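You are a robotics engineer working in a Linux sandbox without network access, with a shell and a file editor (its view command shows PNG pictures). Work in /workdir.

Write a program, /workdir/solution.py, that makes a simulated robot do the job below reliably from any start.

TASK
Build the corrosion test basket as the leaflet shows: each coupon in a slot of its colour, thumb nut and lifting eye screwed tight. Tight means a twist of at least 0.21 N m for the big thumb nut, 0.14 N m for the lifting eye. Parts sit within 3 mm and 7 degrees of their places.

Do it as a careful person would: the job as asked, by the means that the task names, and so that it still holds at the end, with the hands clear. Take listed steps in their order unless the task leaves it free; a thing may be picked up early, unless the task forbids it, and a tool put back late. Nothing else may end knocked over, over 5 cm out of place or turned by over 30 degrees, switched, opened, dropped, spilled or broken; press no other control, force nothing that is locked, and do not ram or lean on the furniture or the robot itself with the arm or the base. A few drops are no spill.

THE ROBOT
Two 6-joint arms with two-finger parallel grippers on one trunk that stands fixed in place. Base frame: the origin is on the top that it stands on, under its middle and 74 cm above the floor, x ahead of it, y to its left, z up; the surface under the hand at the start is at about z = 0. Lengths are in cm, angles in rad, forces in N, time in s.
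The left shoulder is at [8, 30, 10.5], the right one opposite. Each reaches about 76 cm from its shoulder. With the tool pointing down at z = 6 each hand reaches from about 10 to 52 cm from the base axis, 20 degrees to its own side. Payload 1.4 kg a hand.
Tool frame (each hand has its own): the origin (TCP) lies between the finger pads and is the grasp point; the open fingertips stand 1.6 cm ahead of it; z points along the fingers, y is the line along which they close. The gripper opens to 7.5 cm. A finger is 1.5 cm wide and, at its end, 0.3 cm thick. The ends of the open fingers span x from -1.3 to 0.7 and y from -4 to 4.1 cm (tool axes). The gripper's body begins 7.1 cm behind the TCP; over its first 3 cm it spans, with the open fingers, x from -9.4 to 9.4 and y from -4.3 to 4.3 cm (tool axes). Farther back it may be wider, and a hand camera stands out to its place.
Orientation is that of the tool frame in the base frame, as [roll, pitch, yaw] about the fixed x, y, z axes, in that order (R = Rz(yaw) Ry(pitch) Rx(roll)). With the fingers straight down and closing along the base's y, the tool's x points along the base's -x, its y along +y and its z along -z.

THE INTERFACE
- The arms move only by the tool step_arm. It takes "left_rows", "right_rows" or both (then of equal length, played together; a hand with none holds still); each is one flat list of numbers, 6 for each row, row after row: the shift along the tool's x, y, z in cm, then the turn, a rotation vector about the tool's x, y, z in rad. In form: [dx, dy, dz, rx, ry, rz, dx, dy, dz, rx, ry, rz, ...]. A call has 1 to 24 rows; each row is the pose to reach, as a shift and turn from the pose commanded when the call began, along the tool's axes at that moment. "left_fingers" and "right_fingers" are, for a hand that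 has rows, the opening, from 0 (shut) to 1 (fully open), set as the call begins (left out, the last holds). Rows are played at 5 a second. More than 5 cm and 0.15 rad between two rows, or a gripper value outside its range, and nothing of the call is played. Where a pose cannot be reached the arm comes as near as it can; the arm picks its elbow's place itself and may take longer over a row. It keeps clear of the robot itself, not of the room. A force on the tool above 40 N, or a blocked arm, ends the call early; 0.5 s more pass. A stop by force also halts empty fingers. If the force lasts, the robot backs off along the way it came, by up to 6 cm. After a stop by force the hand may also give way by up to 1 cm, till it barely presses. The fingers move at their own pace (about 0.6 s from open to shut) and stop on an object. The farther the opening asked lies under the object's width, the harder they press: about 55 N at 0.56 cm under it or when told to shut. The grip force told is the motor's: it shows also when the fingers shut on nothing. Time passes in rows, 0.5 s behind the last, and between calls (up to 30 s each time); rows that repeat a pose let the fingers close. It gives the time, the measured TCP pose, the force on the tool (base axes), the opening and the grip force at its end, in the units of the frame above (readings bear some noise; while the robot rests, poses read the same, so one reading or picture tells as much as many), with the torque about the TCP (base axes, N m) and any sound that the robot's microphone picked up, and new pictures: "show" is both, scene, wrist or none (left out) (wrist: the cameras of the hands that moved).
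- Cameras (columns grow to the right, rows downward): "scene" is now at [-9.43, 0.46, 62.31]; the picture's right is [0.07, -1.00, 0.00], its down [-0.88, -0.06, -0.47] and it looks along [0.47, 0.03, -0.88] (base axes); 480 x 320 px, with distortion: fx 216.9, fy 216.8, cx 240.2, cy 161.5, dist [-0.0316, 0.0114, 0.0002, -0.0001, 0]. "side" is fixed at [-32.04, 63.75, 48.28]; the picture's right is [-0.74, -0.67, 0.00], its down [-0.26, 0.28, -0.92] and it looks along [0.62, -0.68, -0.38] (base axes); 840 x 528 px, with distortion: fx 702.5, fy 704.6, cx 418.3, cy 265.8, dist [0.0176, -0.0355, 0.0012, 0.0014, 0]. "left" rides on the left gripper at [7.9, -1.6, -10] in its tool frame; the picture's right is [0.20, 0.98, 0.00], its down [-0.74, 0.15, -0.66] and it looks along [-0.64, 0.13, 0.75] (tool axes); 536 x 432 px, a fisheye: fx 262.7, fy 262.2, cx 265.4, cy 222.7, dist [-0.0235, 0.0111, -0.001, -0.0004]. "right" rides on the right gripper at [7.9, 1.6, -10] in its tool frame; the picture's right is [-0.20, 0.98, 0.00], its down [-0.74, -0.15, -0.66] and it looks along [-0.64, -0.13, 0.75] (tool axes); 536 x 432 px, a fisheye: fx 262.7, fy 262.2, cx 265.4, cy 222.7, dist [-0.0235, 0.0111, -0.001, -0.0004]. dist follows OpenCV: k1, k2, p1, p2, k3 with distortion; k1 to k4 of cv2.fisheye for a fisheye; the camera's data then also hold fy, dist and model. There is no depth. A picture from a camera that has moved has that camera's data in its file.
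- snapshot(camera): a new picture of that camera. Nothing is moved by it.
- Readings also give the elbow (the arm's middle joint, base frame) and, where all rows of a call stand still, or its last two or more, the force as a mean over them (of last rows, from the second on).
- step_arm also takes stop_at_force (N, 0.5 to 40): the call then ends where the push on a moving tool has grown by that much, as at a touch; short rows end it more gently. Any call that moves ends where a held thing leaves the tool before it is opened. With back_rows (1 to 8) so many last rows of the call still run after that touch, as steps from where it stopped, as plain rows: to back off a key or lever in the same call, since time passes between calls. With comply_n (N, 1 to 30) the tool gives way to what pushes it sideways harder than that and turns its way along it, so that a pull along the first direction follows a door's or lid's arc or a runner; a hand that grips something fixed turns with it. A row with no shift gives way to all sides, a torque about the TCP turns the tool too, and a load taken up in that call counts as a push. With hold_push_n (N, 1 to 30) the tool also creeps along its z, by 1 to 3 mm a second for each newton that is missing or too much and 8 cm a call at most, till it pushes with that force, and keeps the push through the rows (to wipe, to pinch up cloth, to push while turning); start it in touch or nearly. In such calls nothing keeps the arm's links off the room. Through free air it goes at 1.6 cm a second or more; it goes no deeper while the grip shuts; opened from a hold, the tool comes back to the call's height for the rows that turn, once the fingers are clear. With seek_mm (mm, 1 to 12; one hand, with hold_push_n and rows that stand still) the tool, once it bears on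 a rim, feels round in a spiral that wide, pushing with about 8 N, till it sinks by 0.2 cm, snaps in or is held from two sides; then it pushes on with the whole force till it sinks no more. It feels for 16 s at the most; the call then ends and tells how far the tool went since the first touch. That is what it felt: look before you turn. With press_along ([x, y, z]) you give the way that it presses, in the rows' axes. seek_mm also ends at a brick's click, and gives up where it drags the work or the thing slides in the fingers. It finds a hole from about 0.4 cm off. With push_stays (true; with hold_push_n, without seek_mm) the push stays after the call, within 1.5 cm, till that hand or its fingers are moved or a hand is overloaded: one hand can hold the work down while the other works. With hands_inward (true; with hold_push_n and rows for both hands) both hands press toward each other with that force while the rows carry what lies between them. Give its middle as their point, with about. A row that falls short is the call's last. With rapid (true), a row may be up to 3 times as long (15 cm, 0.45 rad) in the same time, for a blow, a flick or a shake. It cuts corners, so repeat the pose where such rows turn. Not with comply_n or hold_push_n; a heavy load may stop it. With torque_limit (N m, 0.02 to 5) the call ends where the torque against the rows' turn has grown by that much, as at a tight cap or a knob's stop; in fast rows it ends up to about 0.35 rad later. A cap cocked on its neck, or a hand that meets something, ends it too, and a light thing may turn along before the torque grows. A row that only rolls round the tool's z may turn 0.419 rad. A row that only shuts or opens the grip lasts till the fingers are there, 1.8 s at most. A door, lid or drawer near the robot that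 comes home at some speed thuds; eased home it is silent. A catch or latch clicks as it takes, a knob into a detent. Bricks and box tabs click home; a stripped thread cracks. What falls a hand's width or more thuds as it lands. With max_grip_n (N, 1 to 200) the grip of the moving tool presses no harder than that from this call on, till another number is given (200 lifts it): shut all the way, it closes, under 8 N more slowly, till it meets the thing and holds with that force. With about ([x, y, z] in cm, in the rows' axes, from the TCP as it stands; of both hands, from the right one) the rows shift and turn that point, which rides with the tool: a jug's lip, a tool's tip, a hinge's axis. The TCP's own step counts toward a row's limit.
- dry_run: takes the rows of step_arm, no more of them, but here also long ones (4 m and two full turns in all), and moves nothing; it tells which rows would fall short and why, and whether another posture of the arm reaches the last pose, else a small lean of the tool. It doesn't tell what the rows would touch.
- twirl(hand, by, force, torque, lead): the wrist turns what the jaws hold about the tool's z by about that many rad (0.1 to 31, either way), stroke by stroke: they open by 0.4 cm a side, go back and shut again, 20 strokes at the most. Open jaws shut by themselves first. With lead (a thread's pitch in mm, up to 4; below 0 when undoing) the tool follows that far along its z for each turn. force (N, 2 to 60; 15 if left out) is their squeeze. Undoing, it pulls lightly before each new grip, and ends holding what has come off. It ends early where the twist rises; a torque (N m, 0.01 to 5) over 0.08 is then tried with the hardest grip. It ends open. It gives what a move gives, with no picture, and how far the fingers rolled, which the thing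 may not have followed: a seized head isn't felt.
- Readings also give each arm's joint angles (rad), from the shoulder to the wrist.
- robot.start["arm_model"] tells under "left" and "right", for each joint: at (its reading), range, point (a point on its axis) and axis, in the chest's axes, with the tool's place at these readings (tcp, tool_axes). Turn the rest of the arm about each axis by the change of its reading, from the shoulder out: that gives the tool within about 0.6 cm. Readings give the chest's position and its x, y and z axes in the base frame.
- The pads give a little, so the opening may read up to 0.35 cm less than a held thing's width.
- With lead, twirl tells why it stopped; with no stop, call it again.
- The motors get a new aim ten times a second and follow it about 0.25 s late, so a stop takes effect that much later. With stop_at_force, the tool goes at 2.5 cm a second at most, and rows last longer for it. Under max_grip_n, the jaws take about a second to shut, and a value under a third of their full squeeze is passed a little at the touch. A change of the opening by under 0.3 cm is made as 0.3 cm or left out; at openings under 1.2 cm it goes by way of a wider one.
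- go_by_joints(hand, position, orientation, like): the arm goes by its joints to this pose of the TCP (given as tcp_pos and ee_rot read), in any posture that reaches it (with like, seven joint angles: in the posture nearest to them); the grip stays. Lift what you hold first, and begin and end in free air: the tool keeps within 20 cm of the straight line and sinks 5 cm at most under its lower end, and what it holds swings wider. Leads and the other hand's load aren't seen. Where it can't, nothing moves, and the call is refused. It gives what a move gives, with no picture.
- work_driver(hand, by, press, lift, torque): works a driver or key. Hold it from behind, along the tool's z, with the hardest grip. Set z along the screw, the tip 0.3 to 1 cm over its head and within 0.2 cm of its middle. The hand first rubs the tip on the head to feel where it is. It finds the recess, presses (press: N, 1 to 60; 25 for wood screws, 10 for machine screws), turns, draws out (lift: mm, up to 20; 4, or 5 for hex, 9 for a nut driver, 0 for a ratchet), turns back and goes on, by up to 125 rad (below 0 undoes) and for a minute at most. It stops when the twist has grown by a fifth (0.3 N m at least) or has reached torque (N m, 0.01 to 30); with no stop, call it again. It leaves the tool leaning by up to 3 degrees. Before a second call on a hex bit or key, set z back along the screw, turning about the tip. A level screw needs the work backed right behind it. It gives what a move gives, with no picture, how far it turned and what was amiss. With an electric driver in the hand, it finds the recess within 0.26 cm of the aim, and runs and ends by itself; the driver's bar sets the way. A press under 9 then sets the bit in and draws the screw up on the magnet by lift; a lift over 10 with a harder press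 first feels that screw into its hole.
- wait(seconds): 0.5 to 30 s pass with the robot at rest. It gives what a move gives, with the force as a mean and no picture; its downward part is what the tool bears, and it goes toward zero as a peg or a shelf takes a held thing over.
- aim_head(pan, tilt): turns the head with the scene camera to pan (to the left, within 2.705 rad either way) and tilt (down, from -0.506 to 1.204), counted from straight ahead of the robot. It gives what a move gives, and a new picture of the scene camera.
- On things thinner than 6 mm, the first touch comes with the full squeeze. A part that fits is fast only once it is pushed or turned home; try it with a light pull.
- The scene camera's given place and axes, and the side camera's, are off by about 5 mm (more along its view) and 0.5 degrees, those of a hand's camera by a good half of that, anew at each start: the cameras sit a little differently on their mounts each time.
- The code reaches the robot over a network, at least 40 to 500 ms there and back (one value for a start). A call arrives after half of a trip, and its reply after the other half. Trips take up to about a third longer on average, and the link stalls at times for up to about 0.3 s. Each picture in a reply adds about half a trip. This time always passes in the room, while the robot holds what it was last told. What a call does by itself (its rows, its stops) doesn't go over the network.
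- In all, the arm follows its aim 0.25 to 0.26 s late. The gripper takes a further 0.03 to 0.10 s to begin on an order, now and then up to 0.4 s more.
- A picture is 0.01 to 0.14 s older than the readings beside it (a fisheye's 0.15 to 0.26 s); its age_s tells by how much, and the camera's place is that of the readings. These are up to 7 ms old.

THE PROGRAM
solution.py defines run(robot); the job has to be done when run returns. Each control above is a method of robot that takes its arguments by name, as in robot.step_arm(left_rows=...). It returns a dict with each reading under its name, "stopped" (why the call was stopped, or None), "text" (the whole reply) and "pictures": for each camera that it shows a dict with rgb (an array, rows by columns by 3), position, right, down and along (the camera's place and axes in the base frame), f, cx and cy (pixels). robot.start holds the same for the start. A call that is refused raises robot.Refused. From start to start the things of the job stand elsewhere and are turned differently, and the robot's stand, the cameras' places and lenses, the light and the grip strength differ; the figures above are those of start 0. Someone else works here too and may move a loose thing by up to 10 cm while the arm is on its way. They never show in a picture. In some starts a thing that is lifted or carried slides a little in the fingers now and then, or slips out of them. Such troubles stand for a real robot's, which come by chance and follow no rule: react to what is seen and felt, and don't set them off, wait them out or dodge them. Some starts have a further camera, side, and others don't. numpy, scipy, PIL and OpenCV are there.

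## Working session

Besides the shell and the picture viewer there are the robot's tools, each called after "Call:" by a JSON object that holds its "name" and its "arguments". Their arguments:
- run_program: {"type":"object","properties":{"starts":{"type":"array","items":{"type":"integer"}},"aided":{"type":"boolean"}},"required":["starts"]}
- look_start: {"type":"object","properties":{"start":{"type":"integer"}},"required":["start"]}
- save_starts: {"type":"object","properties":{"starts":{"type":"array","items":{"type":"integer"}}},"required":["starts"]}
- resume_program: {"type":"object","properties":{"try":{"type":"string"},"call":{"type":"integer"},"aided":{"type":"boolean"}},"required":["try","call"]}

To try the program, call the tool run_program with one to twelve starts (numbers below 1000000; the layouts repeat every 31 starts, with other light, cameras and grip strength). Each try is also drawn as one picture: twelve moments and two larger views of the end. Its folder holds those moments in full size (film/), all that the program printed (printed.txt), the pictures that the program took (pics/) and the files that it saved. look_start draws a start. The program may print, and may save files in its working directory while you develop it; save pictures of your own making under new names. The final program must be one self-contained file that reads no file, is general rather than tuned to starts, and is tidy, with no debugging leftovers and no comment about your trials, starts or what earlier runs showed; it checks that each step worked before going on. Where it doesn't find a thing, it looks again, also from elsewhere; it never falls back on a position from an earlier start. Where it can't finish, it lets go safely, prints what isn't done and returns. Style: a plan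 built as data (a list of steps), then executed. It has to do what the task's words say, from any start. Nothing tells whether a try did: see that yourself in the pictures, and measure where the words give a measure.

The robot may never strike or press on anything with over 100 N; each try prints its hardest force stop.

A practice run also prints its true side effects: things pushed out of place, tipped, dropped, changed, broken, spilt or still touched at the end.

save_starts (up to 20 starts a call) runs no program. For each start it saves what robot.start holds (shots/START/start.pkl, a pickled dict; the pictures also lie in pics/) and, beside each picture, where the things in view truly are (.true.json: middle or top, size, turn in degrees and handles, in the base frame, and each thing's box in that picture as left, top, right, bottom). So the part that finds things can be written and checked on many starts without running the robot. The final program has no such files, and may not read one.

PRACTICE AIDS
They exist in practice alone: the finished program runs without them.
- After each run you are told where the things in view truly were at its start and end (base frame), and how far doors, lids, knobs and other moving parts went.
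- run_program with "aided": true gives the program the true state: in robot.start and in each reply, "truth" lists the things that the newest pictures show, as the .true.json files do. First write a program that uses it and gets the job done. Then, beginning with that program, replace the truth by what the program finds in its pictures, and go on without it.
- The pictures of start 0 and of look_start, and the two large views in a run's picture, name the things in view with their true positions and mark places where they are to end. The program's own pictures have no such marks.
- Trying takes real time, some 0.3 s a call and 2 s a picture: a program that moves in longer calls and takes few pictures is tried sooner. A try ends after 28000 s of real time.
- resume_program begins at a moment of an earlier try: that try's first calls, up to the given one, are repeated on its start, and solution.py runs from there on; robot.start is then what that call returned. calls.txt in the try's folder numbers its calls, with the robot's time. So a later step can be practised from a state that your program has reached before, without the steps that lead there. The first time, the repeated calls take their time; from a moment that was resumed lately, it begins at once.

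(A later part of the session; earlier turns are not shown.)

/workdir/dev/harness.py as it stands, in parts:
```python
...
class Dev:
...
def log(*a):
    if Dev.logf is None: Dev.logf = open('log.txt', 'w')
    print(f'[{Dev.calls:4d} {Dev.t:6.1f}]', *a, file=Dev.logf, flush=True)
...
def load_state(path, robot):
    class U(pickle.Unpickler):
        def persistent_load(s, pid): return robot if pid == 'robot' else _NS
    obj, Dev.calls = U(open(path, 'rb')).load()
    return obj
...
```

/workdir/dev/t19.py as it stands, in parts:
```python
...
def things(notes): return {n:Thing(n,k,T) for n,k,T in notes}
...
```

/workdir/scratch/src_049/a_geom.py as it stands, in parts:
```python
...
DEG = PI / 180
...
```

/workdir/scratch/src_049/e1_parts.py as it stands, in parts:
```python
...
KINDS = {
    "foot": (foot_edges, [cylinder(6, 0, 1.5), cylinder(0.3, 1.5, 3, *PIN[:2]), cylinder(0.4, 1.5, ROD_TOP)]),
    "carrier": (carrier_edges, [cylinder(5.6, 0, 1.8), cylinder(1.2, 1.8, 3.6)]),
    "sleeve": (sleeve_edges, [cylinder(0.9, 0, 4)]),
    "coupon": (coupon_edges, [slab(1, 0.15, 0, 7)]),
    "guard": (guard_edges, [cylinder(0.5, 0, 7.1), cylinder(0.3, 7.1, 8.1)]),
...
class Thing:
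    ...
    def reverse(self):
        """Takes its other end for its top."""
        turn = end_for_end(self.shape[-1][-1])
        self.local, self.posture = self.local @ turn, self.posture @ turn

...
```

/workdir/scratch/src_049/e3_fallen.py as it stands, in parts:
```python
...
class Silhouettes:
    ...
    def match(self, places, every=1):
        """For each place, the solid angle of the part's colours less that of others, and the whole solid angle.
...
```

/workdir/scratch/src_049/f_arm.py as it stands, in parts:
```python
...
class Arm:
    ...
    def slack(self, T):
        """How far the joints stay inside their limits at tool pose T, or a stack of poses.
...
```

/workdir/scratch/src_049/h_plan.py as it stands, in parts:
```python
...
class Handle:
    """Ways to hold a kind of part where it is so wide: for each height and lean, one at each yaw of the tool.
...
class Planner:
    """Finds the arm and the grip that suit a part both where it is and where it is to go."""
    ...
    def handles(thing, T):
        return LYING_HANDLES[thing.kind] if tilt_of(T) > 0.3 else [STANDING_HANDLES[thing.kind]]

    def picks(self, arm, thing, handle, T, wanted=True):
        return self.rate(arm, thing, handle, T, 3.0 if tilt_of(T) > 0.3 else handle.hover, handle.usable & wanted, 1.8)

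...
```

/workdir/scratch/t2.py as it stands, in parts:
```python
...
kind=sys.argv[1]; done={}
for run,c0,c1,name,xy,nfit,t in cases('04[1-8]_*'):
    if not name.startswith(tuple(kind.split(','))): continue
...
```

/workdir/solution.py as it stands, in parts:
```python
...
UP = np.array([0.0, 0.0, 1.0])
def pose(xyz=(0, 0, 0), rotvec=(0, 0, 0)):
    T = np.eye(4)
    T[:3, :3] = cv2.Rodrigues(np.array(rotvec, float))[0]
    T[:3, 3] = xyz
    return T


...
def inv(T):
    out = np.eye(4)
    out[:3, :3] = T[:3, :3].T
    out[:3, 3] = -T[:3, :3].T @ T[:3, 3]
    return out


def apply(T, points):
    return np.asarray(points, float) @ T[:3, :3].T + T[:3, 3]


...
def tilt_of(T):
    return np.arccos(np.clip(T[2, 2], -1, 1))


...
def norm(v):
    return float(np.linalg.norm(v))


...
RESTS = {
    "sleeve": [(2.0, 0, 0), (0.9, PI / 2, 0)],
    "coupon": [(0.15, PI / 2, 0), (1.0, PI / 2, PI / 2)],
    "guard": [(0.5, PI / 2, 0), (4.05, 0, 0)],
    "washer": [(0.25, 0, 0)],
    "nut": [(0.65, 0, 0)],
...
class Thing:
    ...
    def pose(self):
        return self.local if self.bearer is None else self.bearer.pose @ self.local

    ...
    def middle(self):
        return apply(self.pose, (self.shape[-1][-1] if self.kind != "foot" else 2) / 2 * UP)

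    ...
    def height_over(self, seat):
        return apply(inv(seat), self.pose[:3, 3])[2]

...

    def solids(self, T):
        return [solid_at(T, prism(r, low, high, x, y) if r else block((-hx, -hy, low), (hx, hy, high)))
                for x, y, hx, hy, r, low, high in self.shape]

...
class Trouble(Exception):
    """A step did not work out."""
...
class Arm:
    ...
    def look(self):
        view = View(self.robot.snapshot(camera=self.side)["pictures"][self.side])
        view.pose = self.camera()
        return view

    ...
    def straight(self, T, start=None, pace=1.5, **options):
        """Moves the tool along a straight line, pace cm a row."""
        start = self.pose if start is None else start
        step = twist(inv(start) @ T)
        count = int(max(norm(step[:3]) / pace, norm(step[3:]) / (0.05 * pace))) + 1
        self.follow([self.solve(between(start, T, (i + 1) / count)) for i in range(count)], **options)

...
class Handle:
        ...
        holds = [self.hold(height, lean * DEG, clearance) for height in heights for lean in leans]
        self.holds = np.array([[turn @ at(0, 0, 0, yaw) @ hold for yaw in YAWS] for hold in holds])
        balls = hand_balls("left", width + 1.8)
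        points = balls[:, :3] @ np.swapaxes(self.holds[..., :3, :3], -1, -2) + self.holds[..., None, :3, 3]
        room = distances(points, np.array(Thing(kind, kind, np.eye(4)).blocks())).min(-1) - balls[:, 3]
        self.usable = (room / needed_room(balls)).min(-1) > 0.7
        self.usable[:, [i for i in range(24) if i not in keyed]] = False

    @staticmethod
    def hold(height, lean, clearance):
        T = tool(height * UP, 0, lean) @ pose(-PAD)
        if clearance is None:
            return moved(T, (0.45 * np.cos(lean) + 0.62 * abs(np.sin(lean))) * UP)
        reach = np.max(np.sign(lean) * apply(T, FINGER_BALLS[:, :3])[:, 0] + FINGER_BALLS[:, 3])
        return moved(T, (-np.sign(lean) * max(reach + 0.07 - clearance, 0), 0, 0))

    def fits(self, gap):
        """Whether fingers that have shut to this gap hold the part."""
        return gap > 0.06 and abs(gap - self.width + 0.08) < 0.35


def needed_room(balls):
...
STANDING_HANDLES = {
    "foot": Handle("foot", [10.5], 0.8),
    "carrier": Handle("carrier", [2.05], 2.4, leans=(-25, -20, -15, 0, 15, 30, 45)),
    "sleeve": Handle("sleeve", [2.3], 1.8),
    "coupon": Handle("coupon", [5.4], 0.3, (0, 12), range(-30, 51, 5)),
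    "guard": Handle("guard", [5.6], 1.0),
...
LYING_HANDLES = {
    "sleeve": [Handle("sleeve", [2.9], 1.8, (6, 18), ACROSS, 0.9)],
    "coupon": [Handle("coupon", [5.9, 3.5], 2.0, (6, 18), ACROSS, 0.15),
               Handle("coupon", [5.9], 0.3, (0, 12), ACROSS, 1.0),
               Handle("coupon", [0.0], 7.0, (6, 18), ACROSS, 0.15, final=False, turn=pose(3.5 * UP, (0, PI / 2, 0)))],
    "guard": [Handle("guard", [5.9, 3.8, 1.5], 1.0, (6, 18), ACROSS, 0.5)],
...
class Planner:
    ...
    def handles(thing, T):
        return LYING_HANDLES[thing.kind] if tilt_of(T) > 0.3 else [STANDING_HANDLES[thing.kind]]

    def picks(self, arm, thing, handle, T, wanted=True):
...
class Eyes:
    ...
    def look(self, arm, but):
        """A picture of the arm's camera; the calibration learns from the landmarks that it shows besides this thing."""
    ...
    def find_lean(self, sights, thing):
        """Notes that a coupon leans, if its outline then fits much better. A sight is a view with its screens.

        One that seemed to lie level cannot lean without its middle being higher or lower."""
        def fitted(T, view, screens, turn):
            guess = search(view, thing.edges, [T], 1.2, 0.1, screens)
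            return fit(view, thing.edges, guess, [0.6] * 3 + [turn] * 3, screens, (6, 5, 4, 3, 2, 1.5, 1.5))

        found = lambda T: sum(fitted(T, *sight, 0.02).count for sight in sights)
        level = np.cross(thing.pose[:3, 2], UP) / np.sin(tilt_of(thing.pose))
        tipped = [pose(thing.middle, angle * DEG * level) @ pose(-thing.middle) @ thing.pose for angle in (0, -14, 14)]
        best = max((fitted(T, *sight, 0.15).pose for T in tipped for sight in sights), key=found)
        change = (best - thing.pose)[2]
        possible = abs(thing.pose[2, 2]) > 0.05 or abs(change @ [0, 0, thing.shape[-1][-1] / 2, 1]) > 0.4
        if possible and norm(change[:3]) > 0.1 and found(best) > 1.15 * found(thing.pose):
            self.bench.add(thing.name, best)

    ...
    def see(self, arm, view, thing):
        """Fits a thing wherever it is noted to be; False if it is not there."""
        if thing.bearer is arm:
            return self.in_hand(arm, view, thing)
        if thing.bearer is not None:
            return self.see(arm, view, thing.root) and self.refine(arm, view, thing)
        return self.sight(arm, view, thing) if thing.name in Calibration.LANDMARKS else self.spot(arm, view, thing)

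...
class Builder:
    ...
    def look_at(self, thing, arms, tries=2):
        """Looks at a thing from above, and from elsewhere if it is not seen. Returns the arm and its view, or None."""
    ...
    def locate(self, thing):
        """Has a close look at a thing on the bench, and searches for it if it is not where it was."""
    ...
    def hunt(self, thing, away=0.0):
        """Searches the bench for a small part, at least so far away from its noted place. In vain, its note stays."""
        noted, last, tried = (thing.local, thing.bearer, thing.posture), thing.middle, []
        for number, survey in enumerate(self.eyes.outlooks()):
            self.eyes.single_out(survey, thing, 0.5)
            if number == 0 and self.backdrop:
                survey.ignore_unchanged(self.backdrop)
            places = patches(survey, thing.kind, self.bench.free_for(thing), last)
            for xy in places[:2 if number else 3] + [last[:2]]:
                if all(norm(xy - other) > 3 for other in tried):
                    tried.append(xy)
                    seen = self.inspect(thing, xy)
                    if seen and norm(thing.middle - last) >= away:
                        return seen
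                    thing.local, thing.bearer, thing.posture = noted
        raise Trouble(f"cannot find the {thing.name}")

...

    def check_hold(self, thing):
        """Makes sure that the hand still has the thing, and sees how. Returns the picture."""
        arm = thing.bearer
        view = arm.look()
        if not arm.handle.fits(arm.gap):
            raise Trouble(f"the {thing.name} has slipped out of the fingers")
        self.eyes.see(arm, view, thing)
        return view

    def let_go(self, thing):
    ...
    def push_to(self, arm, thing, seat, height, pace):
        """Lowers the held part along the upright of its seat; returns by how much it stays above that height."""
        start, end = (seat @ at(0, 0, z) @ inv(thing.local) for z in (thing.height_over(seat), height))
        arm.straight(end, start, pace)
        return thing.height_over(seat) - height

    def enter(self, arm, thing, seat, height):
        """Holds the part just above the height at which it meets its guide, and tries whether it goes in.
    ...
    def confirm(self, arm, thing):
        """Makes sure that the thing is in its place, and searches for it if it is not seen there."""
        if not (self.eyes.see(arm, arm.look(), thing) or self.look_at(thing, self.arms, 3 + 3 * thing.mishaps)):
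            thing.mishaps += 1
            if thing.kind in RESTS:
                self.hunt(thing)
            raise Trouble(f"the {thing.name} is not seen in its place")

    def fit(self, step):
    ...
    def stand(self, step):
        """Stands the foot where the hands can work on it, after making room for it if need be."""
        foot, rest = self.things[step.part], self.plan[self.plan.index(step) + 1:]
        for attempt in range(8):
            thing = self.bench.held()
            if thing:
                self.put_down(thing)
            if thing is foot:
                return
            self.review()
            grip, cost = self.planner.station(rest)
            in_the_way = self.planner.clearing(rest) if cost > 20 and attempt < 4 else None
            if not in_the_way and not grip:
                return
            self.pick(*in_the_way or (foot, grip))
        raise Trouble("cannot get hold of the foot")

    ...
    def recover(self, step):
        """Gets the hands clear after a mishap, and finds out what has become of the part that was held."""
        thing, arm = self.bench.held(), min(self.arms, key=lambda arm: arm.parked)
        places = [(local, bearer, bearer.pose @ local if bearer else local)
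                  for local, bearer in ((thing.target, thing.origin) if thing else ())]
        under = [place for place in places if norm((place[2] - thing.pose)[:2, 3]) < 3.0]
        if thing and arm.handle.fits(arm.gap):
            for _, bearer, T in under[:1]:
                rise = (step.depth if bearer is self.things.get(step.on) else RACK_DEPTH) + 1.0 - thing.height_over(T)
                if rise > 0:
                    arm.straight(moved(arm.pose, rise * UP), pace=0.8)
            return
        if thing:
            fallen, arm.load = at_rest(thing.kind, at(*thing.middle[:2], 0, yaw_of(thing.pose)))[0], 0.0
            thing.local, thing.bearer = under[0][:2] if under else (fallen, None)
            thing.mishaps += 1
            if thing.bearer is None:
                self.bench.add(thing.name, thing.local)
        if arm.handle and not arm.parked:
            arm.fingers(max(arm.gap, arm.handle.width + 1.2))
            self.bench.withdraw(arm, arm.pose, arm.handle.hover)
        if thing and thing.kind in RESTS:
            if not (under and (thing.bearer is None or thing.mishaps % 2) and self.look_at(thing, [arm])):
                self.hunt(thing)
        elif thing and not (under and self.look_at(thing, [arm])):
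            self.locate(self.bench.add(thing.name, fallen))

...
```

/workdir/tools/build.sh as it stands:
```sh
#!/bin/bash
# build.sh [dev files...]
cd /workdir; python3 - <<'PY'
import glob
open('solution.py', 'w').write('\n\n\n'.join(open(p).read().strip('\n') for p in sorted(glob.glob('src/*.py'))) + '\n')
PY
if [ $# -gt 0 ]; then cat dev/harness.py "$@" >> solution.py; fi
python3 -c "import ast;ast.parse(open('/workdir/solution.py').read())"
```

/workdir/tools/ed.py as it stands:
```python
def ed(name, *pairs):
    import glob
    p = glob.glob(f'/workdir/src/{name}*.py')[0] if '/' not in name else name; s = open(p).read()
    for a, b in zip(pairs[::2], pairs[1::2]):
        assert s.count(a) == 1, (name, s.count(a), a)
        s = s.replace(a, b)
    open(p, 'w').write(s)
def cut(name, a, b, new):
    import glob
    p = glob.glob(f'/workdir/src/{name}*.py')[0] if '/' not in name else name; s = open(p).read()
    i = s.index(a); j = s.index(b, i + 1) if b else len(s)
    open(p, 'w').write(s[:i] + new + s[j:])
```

```bash
cd /workdir && grep -v "  fit[0-9]" runs/049_start238/log.txt | cut -c1-200 | awk '/^\[ 431.*hunt/{f=1} /STATE.*fit guard rod 1/{f=0} f' | grep -v "=route\|=settle\|foot est" | head -50; for s in 234 235 236 237 238 239 240 241 242 243 244 245; do echo $s $(grep -c "SIMULATED" runs/049_start$s/log.txt) $(grep TROUBLE runs/049_start$s/log.txt | grep -v simulated | sed 's/.*TROUBLE//; s/stopped: stopped in row [0-9]* ([a-z ]*)://' | cut -c1-60 | uniq -c | tr -s ' ' | tr '\n' ';'); done
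```

```text
[ 431  947.6] .hunt coupon 6
[ 435  959.0] ..inspect coupon 6 [22.15 -0.77]
[ 440  971.1] ...=find [[26.78  8.04  4.4 ],0.14] 
[ 440  971.1] ..=inspect None coupon 6 est [22.15  2.73  3.55] yaw 0.0 tilt 90.0 TRUE [24.0, -0.4, 6.2] z0 2.7 yaw -132.0 tilt 31
[ 442  977.4] ..inspect coupon 6 [37.33 15.55]
[ 452 1011.3] ...=find [[33.8  18.73 -0.12],0.31] 
[ 452 1011.3] ...=see False right coupon 6 est [33.8  18.73 -0.12] yaw 110.1 tilt 73.0 TRUE [28.2, 4.3, 5.5] z0 2.0 yaw -137.0 tilt 0
[ 452 1011.3] ...look_at coupon 6 [left,right]
[ 457 1032.5] ....=see False left coupon 6 est [33.8  18.73 -0.12] yaw 110.1 tilt 73.0 TRUE [28.2, 4.3, 5.5] z0 2.0 yaw -137.0 tilt 0
[ 463 1051.7] ....=see False right coupon 6 est [33.8  18.73 -0.12] yaw 110.1 tilt 73.0 TRUE [28.2, 4.3, 5.5] z0 2.0 yaw -137.0 tilt 0
[ 464 1051.7] ..=inspect None coupon 6 est [33.8  18.73 -0.12] yaw 110.1 tilt 73.0 TRUE [28.2, 4.3, 5.5] z0 2.0 yaw -137.0 tilt 0
[ 464 1051.7] ..inspect coupon 6 [39.47 21.32]
[ 471 1073.6] ...=find [[34.57 17.14  0.95],0.28] 
[ 471 1073.6] ..=inspect None coupon 6 est [39.47 24.82  0.95] yaw 0.0 tilt 90.0 TRUE [28.2, 4.3, 5.5] z0 2.0 yaw -137.0 tilt 0
[ 476 1090.9] ..inspect coupon 6 [36.6 -6.2]
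[ 480 1097.5] ...=find [[34.68 -7.61  2.15],0.21] 
[ 480 1097.5] ..=inspect None coupon 6 est [36.6  -2.7   0.15] yaw 0.0 tilt 90.0 TRUE [29.0, 0.6, 5.5] z0 2.0 yaw 163.0 tilt 4
[ 487 1119.5] ..inspect coupon 6 [ 20.57 -12.82]
[ 491 1127.0] ...=find [[ 29.6  -17.92   1.  ],-0.63] 
[ 491 1127.0] ..=inspect None coupon 6 est [20.57 -9.32  1.95] yaw 0.0 tilt 90.0 TRUE [26.4, -1.7, 5.5] z0 2.0 yaw -77.0 tilt 0
[ 493 1133.2] ..inspect coupon 6 [ 36.6  -20.56]
[ 503 1165.9] ...=find [[ 45.63 -27.98   2.8 ],-0.73] 
[ 503 1165.9] ..=inspect None coupon 6 est [ 36.6  -17.06   1.95] yaw 0.0 tilt 90.0 TRUE [26.4, -1.7, 5.5] z0 2.0 yaw -77.0 tilt 0
[ 503 1165.9] ..inspect coupon 6 [37.28 -2.93]
[ 507 1174.7] ...=find [[ 37.2  -10.38   0.15],0.04] 
[ 507 1174.7] ..=inspect None coupon 6 est [37.28  0.57  0.15] yaw 0.0 tilt 90.0 TRUE [29.0, 0.6, 5.5] z0 2.0 yaw 163.0 tilt 4
[ 512 1195.5] TROUBLE cannot find the coupon 6
[ 512 1195.5] recover <fit coupon 6>
[ 513 1197.0] .=fingers None tcp [17.65  3.62 19.66] lean 32 gap 7.46 F [ 0.2 -1.2 -0.1] lag [ -9  10 -10   1  -3   7]
[ 514 1198.9] fit <fit coupon 6>
[ 515 1198.9] .=see True right coupon 6 est [22.17 -0.76  1.86] yaw -136.8 tilt 0.1 local [  1.8   -3.12   0.4    0.     0.   -60.  ] TRUE [24.0, -0.4, 6.2] z0 2.7 yaw -132.0 tilt 31
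234 2 2 no grip suits the coupon 4; 1 cannot find the coupon 4; 3 no grip suits the coupon 4; 1 cannot find the coupon 4; 2 no grip suits the coupon 4;
235 0 1 the carrier does not go home; 1 cannot find the carrier; 1 the left arm was the force on the tool passed its limit at; 5 cannot find the carrier; 1 the left arm was the force on the tool passed its limit at; 1 cannot find the carrier;
236 3
237 3 1 the left arm was the held thing left the tool; the command;
238 4 2 the right arm was the held thing left the tool; the comman; 2 cannot find the coupon 6;
239 4
240 3 1 cannot get hold of the coupon 6;
241 1 2 no grip suits the coupon 1; 1 cannot find the coupon 1; 3 no grip suits the coupon 1; 1 cannot find the coupon 1; 2 no grip suits the coupon 1;
242 3 2 no grip suits the coupon 6; 1 cannot find the coupon 6; 3 no grip suits the coupon 6; 1 cannot find the coupon 6; 2 no grip suits the coupon 6;
243 4 2 cannot get hold of the guard rod 1;
244 2 2 the right arm was the held thing left the tool; the comman;
245 4
```

```bash
cd /workdir && python3 - <<'EOF'
import glob,re
for run in sorted(glob.glob('runs/04[0-9]_*')):
    try: L=open(run+'/log.txt').read().split('\n')
    except: continue
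    step=''; last=''
    for i,l in enumerate(L):
        if 'STATE' in l: step=l.split('STATE')[1]
        m=re.match(r'\[\s*(\d+)\s+\S+\]\s+\.*(pick|take_aim|insert|put_down|=pick|=enter|=push_to)',l)
        if m: last=m[2]
        if 'TROUBLE' in l and ('left the tool' in l or 'slipped out' in l): print(run[5:],step,'|',l[:14],last,l.split('TROUBLE')[1][:70])
EOF
```

```text
040_start174  47 3 fit carrier | [  76  189.0]  pick  the right arm was stopped: stopped in row 7 (right hand): the held th
040_start175  28 2 stand foot | [  38  116.0]  pick  the left arm was stopped: stopped in row 7 (left hand): the held thin
040_start175  168 7 fit coupon 3 | [ 179  457.1]  take_aim  the right arm was stopped: stopped in row 4 (right hand): the held th
043_start199  246 13 fit guard rod 3 | [ 255  491.8]  take_aim  the right arm was stopped: stopped in row 14 (right hand): the held t
044_start204  479 18 fit eye | [ 492 1009.5]  take_aim  the right arm was stopped: stopped in row 6 (right hand): the held th
044_start206  354 14 fit keeper | [ 365  881.9]  pick  the left arm was stopped: stopped in row 7 (left hand): the held thin
044_start207  184 10 fit coupon 6 | [ 191  409.1]  pick  the right arm was stopped: stopped in row 5 (right hand): the held th
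046_start215  47 3 fit carrier | [  53  147.4]  pick  the left arm was stopped: stopped in row 6 (left hand): the held thin
046_start215  182 9 fit coupon 5 | [ 191  417.3]  take_aim  the left arm was stopped: stopped in row 5 (left hand): the held thin
047_start222  208 10 fit coupon 6 | [ 219  465.1]  take_aim  the right arm was stopped: stopped in row 5 (right hand): the held th
047_start222  329 13 fit guard rod 3 | [ 338  738.7]  take_aim  the right arm was stopped: stopped in row 5 (right hand): the held th
047_start223  45 3 fit carrier | [  58  146.0]  take_aim  the left arm was stopped: stopped in row 6 (left hand): the held thin
047_start233  282 14 fit keeper | [ 292  586.0]  take_aim  the right arm was stopped: stopped in row 6 (right hand): the held th
048_start241  46 3 fit carrier | [  54  135.6]  take_aim  the left arm was stopped: stopped in row 10 (left hand): the held thi
048_start241  111 5 fit coupon 1 | [ 121  280.6]  take_aim  the left arm was stopped: stopped in row 5 (left hand): the held thin
048_start244  636 18 fit eye | [ 672 1351.1]  pick  the right arm was stopped: stopped in row 7 (right hand): the held th
049_start237  48 3 fit carrier | [  68  161.6]  pick  the left arm was stopped: stopped in row 7 (left hand): the held thin
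049_start238  230 10 fit coupon 6 | [ 239  493.0]  pick  the right arm was stopped: stopped in row 6 (right hand): the held th
049_start238  230 10 fit coupon 6 | [ 253  513.5]  pick  the right arm was stopped: stopped in row 5 (right hand): the held th
049_start244  130 7 fit coupon 3 | [ 140  308.9]  pick  the right arm was stopped: stopped in row 7 (right hand): the held th
049_start244  206 10 fit coupon 6 | [ 274  614.3]  take_aim  the right arm was stopped: stopped in row 14 (right hand): the held t
```

```bash
cd /workdir && cat > scratch/e.py <<'EOF'
from ed import ed
ed('j_', '''    def check_hold(self, thing):
        """Makes sure that the hand still has the thing, and sees how. Returns the picture."""
        arm = thing.bearer
        view = arm.look()
        if not arm.handle.fits(arm.gap):
            raise Trouble(f"the {thing.name} has slipped out of the fingers")
        self.eyes.see(arm, view, thing)
        return view
''', '''    @staticmethod
    def check_gap(arm, thing):
        if not arm.handle.fits(arm.gap):
            raise Trouble(f"the {thing.name} has slipped out of the fingers")

    def check_hold(self, thing):
        """Makes sure that the hand still has the thing, and sees how. Returns the picture."""
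        arm = thing.bearer
        self.check_gap(arm, thing)
        view = arm.look()
        self.eyes.see(arm, view, thing)
        return view
''', '''        arm.straight(end, start, pace)
        return thing.height_over(seat) - height
''', '''        arm.straight(end, start, pace)
        self.check_gap(arm, thing)
        return thing.height_over(seat) - height
''', '''        """Makes sure that the thing is in its place, and searches for it if it is not seen there."""
''', '''        """Makes sure that the thing is in its place. If it is not seen there, finds the foot again, or else the thing."""
''', '''            thing.mishaps += 1
            if thing.kind in RESTS:
                self.hunt(thing)
            raise Trouble(f"the {thing.name} is not seen in its place")
''', '''            thing.mishaps, before = thing.mishaps + 1, thing.pose
            self.locate(thing.root)
            if thing.kind in RESTS and norm(thing.pose - before) < 0.5:
                self.hunt(thing)
            raise Trouble(f"the {thing.name} is not seen in its place")
''', '''                    if seen and norm(thing.middle - last) >= away:
                        return seen
''', '''                    if seen and norm(thing.middle - last) >= away:
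                        thing.reseat()
                        return seen
''', '''        if thing:
            fallen, arm.load''', '''        on_rod = any(bearer is self.things["foot"] and thing.height_over(T) < step.depth - 2 for _, bearer, T in under)
        if thing:
            fallen, arm.load''', '''        if thing and thing.kind in RESTS:
            if not (under and''', '''        if not thing or on_rod:
            return
        if thing.kind in RESTS:
            if not (under and''', '''        elif thing and not (under and self.look_at(thing, [arm])):''', '''        elif not (under and self.look_at(thing, [arm])):''')
ed('e1', '''    def solids(self, T):
''', '''    def reseat(self):
        """Notes it in the seat from which it was taken, if it stands there again."""
        local, bearer = self.origin or (None, None)
        if bearer and abs(self.pose[2, 2]) > 0.95:
            if norm(self.middle - apply(bearer.pose @ local, self.shape[-1][-1] / 2 * UP)) < 1.0:
                self.local, self.bearer = self.origin

    def solids(self, T):
''')
ed('i_', '''        One that seemed to lie level cannot lean without its middle being higher or lower."""''',
'''        One that seemed to lie level cannot lean without its middle being at another height, well off the bench."""''',
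'''        change = (best - thing.pose)[2]
        possible = abs(thing.pose[2, 2]) > 0.05 or abs(change @ [0, 0, thing.shape[-1][-1] / 2, 1]) > 0.4
        if possible and norm(change[:3]) > 0.1 and found(best) > 1.15 * found(thing.pose):
''', '''        height = apply(best @ inv(thing.pose), thing.middle)[2]
        possible = height > 0.6 and (abs(thing.pose[2, 2]) > 0.05 or abs(height - thing.middle[2]) > 0.4)
        if possible and norm((best - thing.pose)[2, :3]) > 0.1 and found(best) > 1.15 * found(thing.pose):
''')
ed('h_', '''        return LYING_HANDLES[thing.kind] if tilt_of(T) > 0.3 else [STANDING_HANDLES[thing.kind]]
''', '''        """The handles for a thing in this pose; one that leans may be taken as it stands or as it lies."""
        standing = [STANDING_HANDLES[thing.kind]] if tilt_of(T) < 0.8 else []
        return standing + LYING_HANDLES[thing.kind] if tilt_of(T) > 0.3 else standing
''')
EOF
PYTHONPATH=tools python3 scratch/e.py && tools/build.sh && awk 'length>120{print FILENAME": "FNR}' solution.py; sed -i "s/cases('04\[1-8\]_\*')/cases(os.environ.get('RUNS','04[1-9]_*'))/" scratch/t2.py; grep -n "cases" scratch/t2.py; (RUNS='049_start23*' python3 scratch/t2.py coupon > scratch/g.txt 2>&1 & RUNS='049_start24*' python3 scratch/t2.py coupon > scratch/c.txt 2>&1; wait); cut -c1-260 scratch/g.txt scratch/c.txt
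```

```text
solution.py: 2279
4:for run,c0,c1,name,xy,nfit,t in cases(os.environ.get('RUNS','04[1-9]_*')):
234 195 coupo TRUE [([29.3, -2.3, 0.2], 90)] sil 0.96 [28.25 -2.86  0.15] t90 r0 see True [28.15 -2.4  -0.17] grip(1.8 left w2.0 lean -90/90 to None)
234 214 coupo TRUE [([29.3, -2.3, 0.2], 90)] sil 0.96 [28.22 -2.84  0.15] t90 r0 see True [28.13 -2.4  -0.17] grip(1.8 left w2.0 lean -90/90 to None)
234 239 coupo TRUE [([29.3, -2.3, 0.2], 90)] sil 0.94 [28.21 -2.88  0.15] t90 r0 see True [28.27 -2.5   0.02] grip(1.8 left w2.0 lean -90/90 to None)
234 248 coupo TRUE [([29.3, -2.3, 0.2], 90)] sil 0.26 [38.03 -1.45  0.15] t90 r0
236 112 coupo TRUE [([22.7, -11.4, 1.5], 110)] sil 0.97 [ 23.19 -11.52   1.97] t111 r6 see True [ 23.63 -11.48   1.53] grip(2.1 left w2.0 lean -50/50 to carrier)
237 268 coupo TRUE [([34.7, 5.2, 0.2], 90)] sil 0.76 [34.11  4.94  0.15] t90 r0 see True [34.14  4.97  0.12] grip(1.4 left w2.0 lean -75/75 to None)
/workdir/scratch/t2.py:19: RuntimeWarning: invalid value encountered in arcsin
  d=lambda:f'{thing.middle} t{tilt_of(thing.pose)/DEG:.0f} r{np.arcsin(abs(thing.pose[2,0]))/DEG:.0f}'
238 435 coupo TRUE [([24.0, -0.4, 6.2], 31)] sil 0.14 [24.23  5.75  4.4 ] t90 rnan
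239 153 coupo TRUE [([18.3, -5.6, 1.4], 112)] sil 0.98 [17.2  -5.63  1.54] t69 r3 see True [17.11 -5.94  1.36] grip(0.9 left w2.0 lean -65/65 to None)
239 300 coupo TRUE [([40.2, -5.4, 5.3], 0)] sil -0.04 [44.59 -5.19  1.  ] t90 r90
239 311 coupo TRUE [([20.7, 12.6, 5.5], 178)] sil 0.05 [22.1  5.7  1. ] t90 r90
239 318 coupo TRUE [([20.7, 12.6, 5.5], 178)] sil 0.04 [21.23 13.26  1.  ] t90 r90
239 322 coupo TRUE [([40.2, -5.4, 5.3], 0)] sil 0.82 [38.99 -5.46  5.14] t0 r0 see True [38.96 -5.43  5.22] grip(2.3 right w0.3 lean 15/15 to carrier)
239 358 coupo TRUE [([40.2, -5.4, 5.3], 0)] sil 0.82 [38.99 -5.46  5.21] t1 r1 see True [39.15 -5.45  5.19] grip(2.4 right w0.3 lean 15/15 to carrier)
240 139 coupo TRUE [([29.0, 6.0, 1.0], 90)] sil 0.98 [29.    6.33  1.  ] t90 r90 see True [29.03  6.34  0.91] grip(1.6 left w0.3 lean -75/105 to None)
241 117 coupo TRUE [([16.7, -9.4, 4.9], 30)] sil 0.31 [16.12 -9.86  4.54] t147 r28 LEAN [16.19 -9.53  4.58] t151 r6 see True [ 16.1  -10.24   4.37] grip(1.7 right w2.0 lean 57/57 to rack)
241 142 coupo TRUE [([16.7, -9.4, 4.9], 30)] sil 0.30 [16.22 -9.18  4.43] t33 r20
241 184 coupo TRUE [([16.7, -9.4, 4.9], 30)] sil 0.30 [ 16.27 -10.54   4.28] t145 r26
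241 258 coupo TRUE [([16.7, -9.4, 4.9], 30)] sil 0.40 [15.89 -9.44  4.91] t149 r29 LEAN [16.12 -9.52  4.73] t151 r7 see True [16.09 -9.53  4.75] grip(0.0 left w2.0 lean 57/57 to carrier)
242 165 coupo TRUE [([21.2, -8.6, 0.2], 90)] sil 0.99 [20.3  -9.    0.15] t90 r0 see True [20.24 -8.83 -0.02] grip(0.8 left w7.0 lean 0/90 to None)
242 306 coupo TRUE [([46.1, -5.1, 2.0], 90)] sil 0.79 [45.24 -6.1   1.95] t90 r0 see True [45.3  -6.15  1.96] grip(0.0 left w2.0 lean 57/57 to carrier)
242 356 coupo TRUE [([46.1, -5.1, 2.0], 90)] sil 0.82 [45.26 -6.1   1.95] t90 r0 see True [45.24 -5.98  2.09] grip(0.0 left w2.0 lean 57/57 to carrier)
242 373 coupo TRUE [([46.1, -5.1, 2.0], 90)] sil 0.61 [45.44 -6.19  1.95] t90 r0 see True [45.42 -6.05  1.88] grip(0.0 left w2.0 lean 57/57 to carrier)
242 440 coupo TRUE [([46.1, -5.1, 2.0], 90)] sil 0.56 [45.67 -5.99  1.55] t98 r12 LEAN [45.26 -6.1   2.11] t89 r7 see True [45.21 -6.11  2.18] grip(0.0 left w2.0 lean 57/57 to carrier)
243 192 coupo TRUE [([29.4, 1.4, 2.0], 90)] sil 0.81 [29.63  0.99  1.88] t90 r0 see True [29.09  0.79  1.85] grip(1.5 right w2.0 lean -50/50 to rack)
244 227 coupo TRUE [([32.3, -3.5, 0.2], 90)] sil 0.17 [25.21 -0.63  2.08] t89 r26
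244 239 coupo TRUE [([32.3, -3.5, 0.2], 90)] sil 0.92 [32.03 -3.96  0.15] t90 r0 see True [32.09 -3.89  0.09] grip(0.3 left w7.0 lean -0/90 to None)
244 281 coupo TRUE [([32.9, -7.8, 2.0], 90)] sil 0.87 [32.87 -8.1   1.95] t90 r0 see True [32.84 -8.1   2.01] grip(0.3 right w2.0 lean -50/50 to rack)
245 197 coupo TRUE [([35.9, -3.7, 0.2], 90)] sil 0.84 [36.54 -3.91  0.15] t90 r0 see True [36.51 -3.62  0.17] grip(2.1 left w2.0 lean -50/50 to rack)
245 315 coupo TRUE [([42.5, -5.3, 0.2], 90)] sil 0.85 [43.35 -5.51  0.15] t90 r0 see True [43.16 -5.28  0.15] grip(0.8 left w7.0 lean -0/90 to None)
```

```bash
cd /workdir && cat > scratch/t4.py <<'EOF'
exec(open('/workdir/dev/insp.py').read())
Dev.logf=open('/dev/null','w'); fit=_fit
import glob
def last_see(run, name):
    out=[]
    for p in sorted(glob.glob(run+'/sees/*.pkl'), key=lambda p:int(os.path.basename(p)[:-4])):
        try: e=load_state(p,None)
        except Exception as ex: continue
        if e[3].name==name and e[3].bearer is None and e[3].sighted: out.append(p)
        if len(out)>=3: break
    return out
EDGE=Handle("coupon",[5.9,6.4],2.0,(6,18),range(-40,51,10),np.inf)
for run,name in (('049_start241','coupon 1'),('049_start242','coupon 6'),('048_start239','coupon 1')):
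    run='/workdir/runs/'+run
    for p in last_see(run,name):
        eyes,arm,view,thing,truth=load_state(p,None); bench=eyes.bench
        for t in bench.things.values(): t.edges,t.shape=KINDS[t.kind]
        st=max(int(os.path.basename(q)[:-4]) for q in glob.glob(run+'/states/*.pkl') if int(os.path.basename(q)[:-4])<=Dev.calls)
        bench.clutter=load_state(f'{run}/states/{st}.pkl',None).bench.clutter
        P=Planner(bench); print(run[-3:],thing.middle,round(tilt_of(thing.pose)/DEG))
        for rev in (0,1):
            T=thing.grounded
            for a in bench.arms.values():
                print('  ',rev,a.side,[(h.width,round(float(P.picks(a,thing,h,T).max()),2),round(float(a.slack(T@h.holds[h.usable]).max()),2)) for h in P.handles(thing,T)+[EDGE]])
            thing.reverse()
EOF
python3 scratch/t4.py 2>&1 | tail -60; sed -n 1,74p src/f_arm.py | grep -n "def hand_balls" -A16; grep -n "FINGER_BALLS" -A6 src/*.py | head -50
```

```text
241 [ 16.22 -10.36   4.22] 146
   0 left [(2.0, 0.0, 0.07), (0.3, 0.0, 0.55), (7.0, 0.0, 0.5), (2.0, 0.0, -1.15)]
   0 right [(2.0, 2.16, 0.51), (0.3, 0.0, 0.36), (7.0, 0.0, 0.53), (2.0, 0.0, -0.1)]
   1 left [(0.3, 0.0, 0.87), (2.0, 0.0, 0.05), (0.3, 0.0, 0.72), (7.0, 0.0, 0.48), (2.0, 0.0, 0.05)]
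   1 right [(0.3, 0.0, 0.24), (2.0, 2.16, 0.55), (0.3, 0.0, 0.36), (7.0, 0.0, 0.53), (2.0, 0.0, 0.67)]
241 [16.17 -9.47  4.62] 146
   0 left [(2.0, 0.0, -0.07), (0.3, 0.0, 0.45), (7.0, 0.0, 0.43), (2.0, 0.0, -1.08)]
   0 right [(2.0, 0.96, 0.5), (0.3, 0.0, 0.38), (7.0, 0.0, 0.51), (2.0, 0.0, -0.5)]
   1 left [(0.3, 0.0, 0.98), (2.0, 0.0, -0.07), (0.3, 0.0, 0.58), (7.0, 0.0, 0.27), (2.0, 1.75, 0.31)]
   1 right [(0.3, 0.0, 0.13), (2.0, 0.96, 0.58), (0.3, 0.0, 0.18), (7.0, 0.0, 0.51), (2.0, 2.48, 0.71)]
241 [16.22 -9.32  4.44] 146
   0 left [(2.0, 0.0, -0.06), (0.3, 0.0, 0.45), (7.0, 0.0, 0.43), (2.0, 0.0, -1.09)]
   0 right [(2.0, 0.0, 0.51), (0.3, 0.0, 0.39), (7.0, 0.0, 0.51), (2.0, 0.0, -0.52)]
   1 left [(0.3, 0.0, 0.97), (2.0, 0.0, -0.06), (0.3, 0.0, 0.57), (7.0, 0.0, 0.28), (2.0, 1.73, 0.3)]
   1 right [(0.3, 0.0, 0.13), (2.0, 0.0, 0.59), (0.3, 0.0, 0.18), (7.0, 0.0, 0.51), (2.0, 2.54, 0.72)]
242 [45.31 -6.09  1.95] 90
   0 left [(2.0, 1.75, 0.93), (0.3, 0.0, 0.24), (7.0, 0.74, 0.34), (2.0, 0.0, 0.82)]
   0 right [(2.0, 2.0, 1.06), (0.3, 0.0, -0.02), (7.0, 0.82, 0.8), (2.0, 0.0, 0.9)]
   1 left [(2.0, 1.73, 0.53), (0.3, 0.0, 0.31), (7.0, 0.77, 0.61), (2.0, 0.0, -0.57)]
   1 right [(2.0, 2.0, 0.93), (0.3, 0.0, 0.05), (7.0, 0.82, 0.75), (2.0, 0.0, -0.52)]
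242 [45.37 -6.01  1.92] 90
   0 left [(2.0, 1.82, 0.93), (0.3, 0.0, 0.25), (7.0, 0.76, 0.35), (2.0, 0.0, 0.82)]
   0 right [(2.0, 2.06, 1.06), (0.3, 0.0, -0.02), (7.0, 0.82, 0.8), (2.0, 0.0, 0.9)]
   1 left [(2.0, 1.75, 0.53), (0.3, 0.0, 0.3), (7.0, 0.77, 0.62), (2.0, 0.0, -0.57)]
   1 right [(2.0, 2.06, 0.94), (0.3, 0.0, 0.05), (7.0, 0.82, 0.75), (2.0, 0.0, -0.52)]
242 [45.35 -6.06  1.93] 90
   0 left [(2.0, 1.74, 0.93), (0.3, 0.0, 0.25), (7.0, 0.76, 0.35), (2.0, 0.0, 0.81)]
   0 right [(2.0, 2.02, 1.06), (0.3, 0.0, -0.02), (7.0, 0.82, 0.8), (2.0, 0.0, 0.9)]
   1 left [(2.0, 1.66, 0.53), (0.3, 0.0, 0.3), (7.0, 0.77, 0.62), (2.0, 0.0, -0.57)]
   1 right [(2.0, 2.02, 0.94), (0.3, 0.0, 0.04), (7.0, 0.82, 0.75), (2.0, 0.0, -0.52)]
239 [24.19 -5.64  4.02] 43
   0 left [(0.3, 0.0, 0.4), (2.0, 2.19, 0.85), (0.3, 0.0, 0.27), (7.0, 0.0, 0.79), (2.0, 0.01, 0.45)]
   0 right [(0.3, 0.0, 0.46), (2.0, 2.53, 0.7), (0.3, 0.0, 0.3), (7.0, 0.0, 0.68), (2.0, 0.01, 0.45)]
   1 left [(2.0, 2.32, 0.9), (0.3, 0.0, 0.3), (7.0, 0.0, 0.79), (2.0, 0.0, -0.37)]
   1 right [(2.0, 2.45, 0.73), (0.3, 0.0, 0.29), (7.0, 0.0, 0.68), (2.0, 0.0, 0.12)]
239 [23.99 -6.04  4.11] 43
   0 left [(0.3, 0.0, 0.38), (2.0, 2.19, 0.88), (0.3, 0.0, 0.26), (7.0, 0.0, 0.83), (2.0, 0.0, 0.45)]
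   0 right [(0.3, 0.0, 0.48), (2.0, 2.53, 0.69), (0.3, 0.0, 0.31), (7.0, 0.0, 0.7), (2.0, 0.0, 0.45)]
   1 left [(2.0, 2.32, 0.93), (0.3, 0.0, 0.25), (7.0, 0.0, 0.83), (2.0, 0.0, -0.63)]
   1 right [(2.0, 2.45, 0.7), (0.3, 0.0, 0.31), (7.0, 0.0, 0.7), (2.0, 0.0, 0.12)]
239 [23.79 -5.18  4.91] 38
   0 left [(0.3, 0.0, 0.54), (2.0, 2.38, 0.72), (0.3, 0.0, 0.4), (7.0, 0.0, 0.73), (2.0, 0.0, 0.39)]
   0 right [(0.3, 0.0, 0.44), (2.0, 2.45, 0.81), (0.3, 0.0, 0.27), (7.0, 0.0, 0.61), (2.0, 0.0, 0.53)]
   1 left [(2.0, 2.41, 0.77), (0.3, 0.0, 0.44), (7.0, 0.0, 0.65), (2.0, 0.0, -1.04)]
   1 right [(2.0, 2.41, 0.81), (0.3, 0.0, 0.25), (7.0, 0.0, 0.61), (2.0, 0.0, -0.12)]
src/b_kin.py:63:FINGER_BALLS = np.array(
src/b_kin.py-64-    [(0.5, 0.14, 1.42, 0.18), (-0.3, 0.14, 1.42, 0.18), (0.4, 0.22, 0.7, 0.26), (-0.9, 0.22, 0.7, 0.24)]
src/b_kin.py-65-    + [(x, 0.28, -0.1, 0.3) for x in (0.4, -0.6, -1.6)] + [(x, 0.38, -1.2, 0.4) for x in (0.3, -0.6, -1.6, -2.6)]
src/b_kin.py-66-    + [(x, 0.6, -2.3, 0.6) for x in (0.1, -1.1, -2.3, -3.4)] + [(x, 0.9, -3.7, 0.85) for x in (-0.1, -1.7, -3.3, -4.8)]
src/b_kin.py-67-    + [(x, 1.35, -5.6, 1.3) for x in (-0.5, -2.5, -4.5)] + [(x, 0.9, -5.5, 0.9) for x in (-6.4, -8, -9.6)])
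src/b_kin.py-68-# The rail, the motors, the camera's stalk and the camera of the right hand.
src/b_kin.py-69-BODY_BALLS = np.array(
--
src/b_kin.py:76:    finger = FINGER_BALLS + [0, gap / 2, 0, 0]
src/b_kin.py-77-    return np.r_[finger, finger * [1, -1, 1, 1]]
src/b_kin.py-78-
src/b_kin.py-79-
src/b_kin.py-80-def hand_balls(side, gap):
src/b_kin.py-81-    return np.r_[finger_balls(gap), BODY_BALLS * [1, 1 if side == "right" else -1, 1, 1]]
src/b_kin.py-82-
--
src/h_plan.py:37:        reach = np.max(np.sign(lean) * apply(T, FINGER_BALLS[:, :3])[:, 0] + FINGER_BALLS[:, 3])
src/h_plan.py-38-        return moved(T, (-np.sign(lean) * max(reach + 0.07 - clearance, 0), 0, 0))
src/h_plan.py-39-
src/h_plan.py-40-    def fits(self, gap):
src/h_plan.py-41-        """Whether fingers that have shut to this gap hold the part."""
src/h_plan.py-42-        return gap > 0.06 and abs(gap - self.width + 0.08) < 0.35
src/h_plan.py-43-
```

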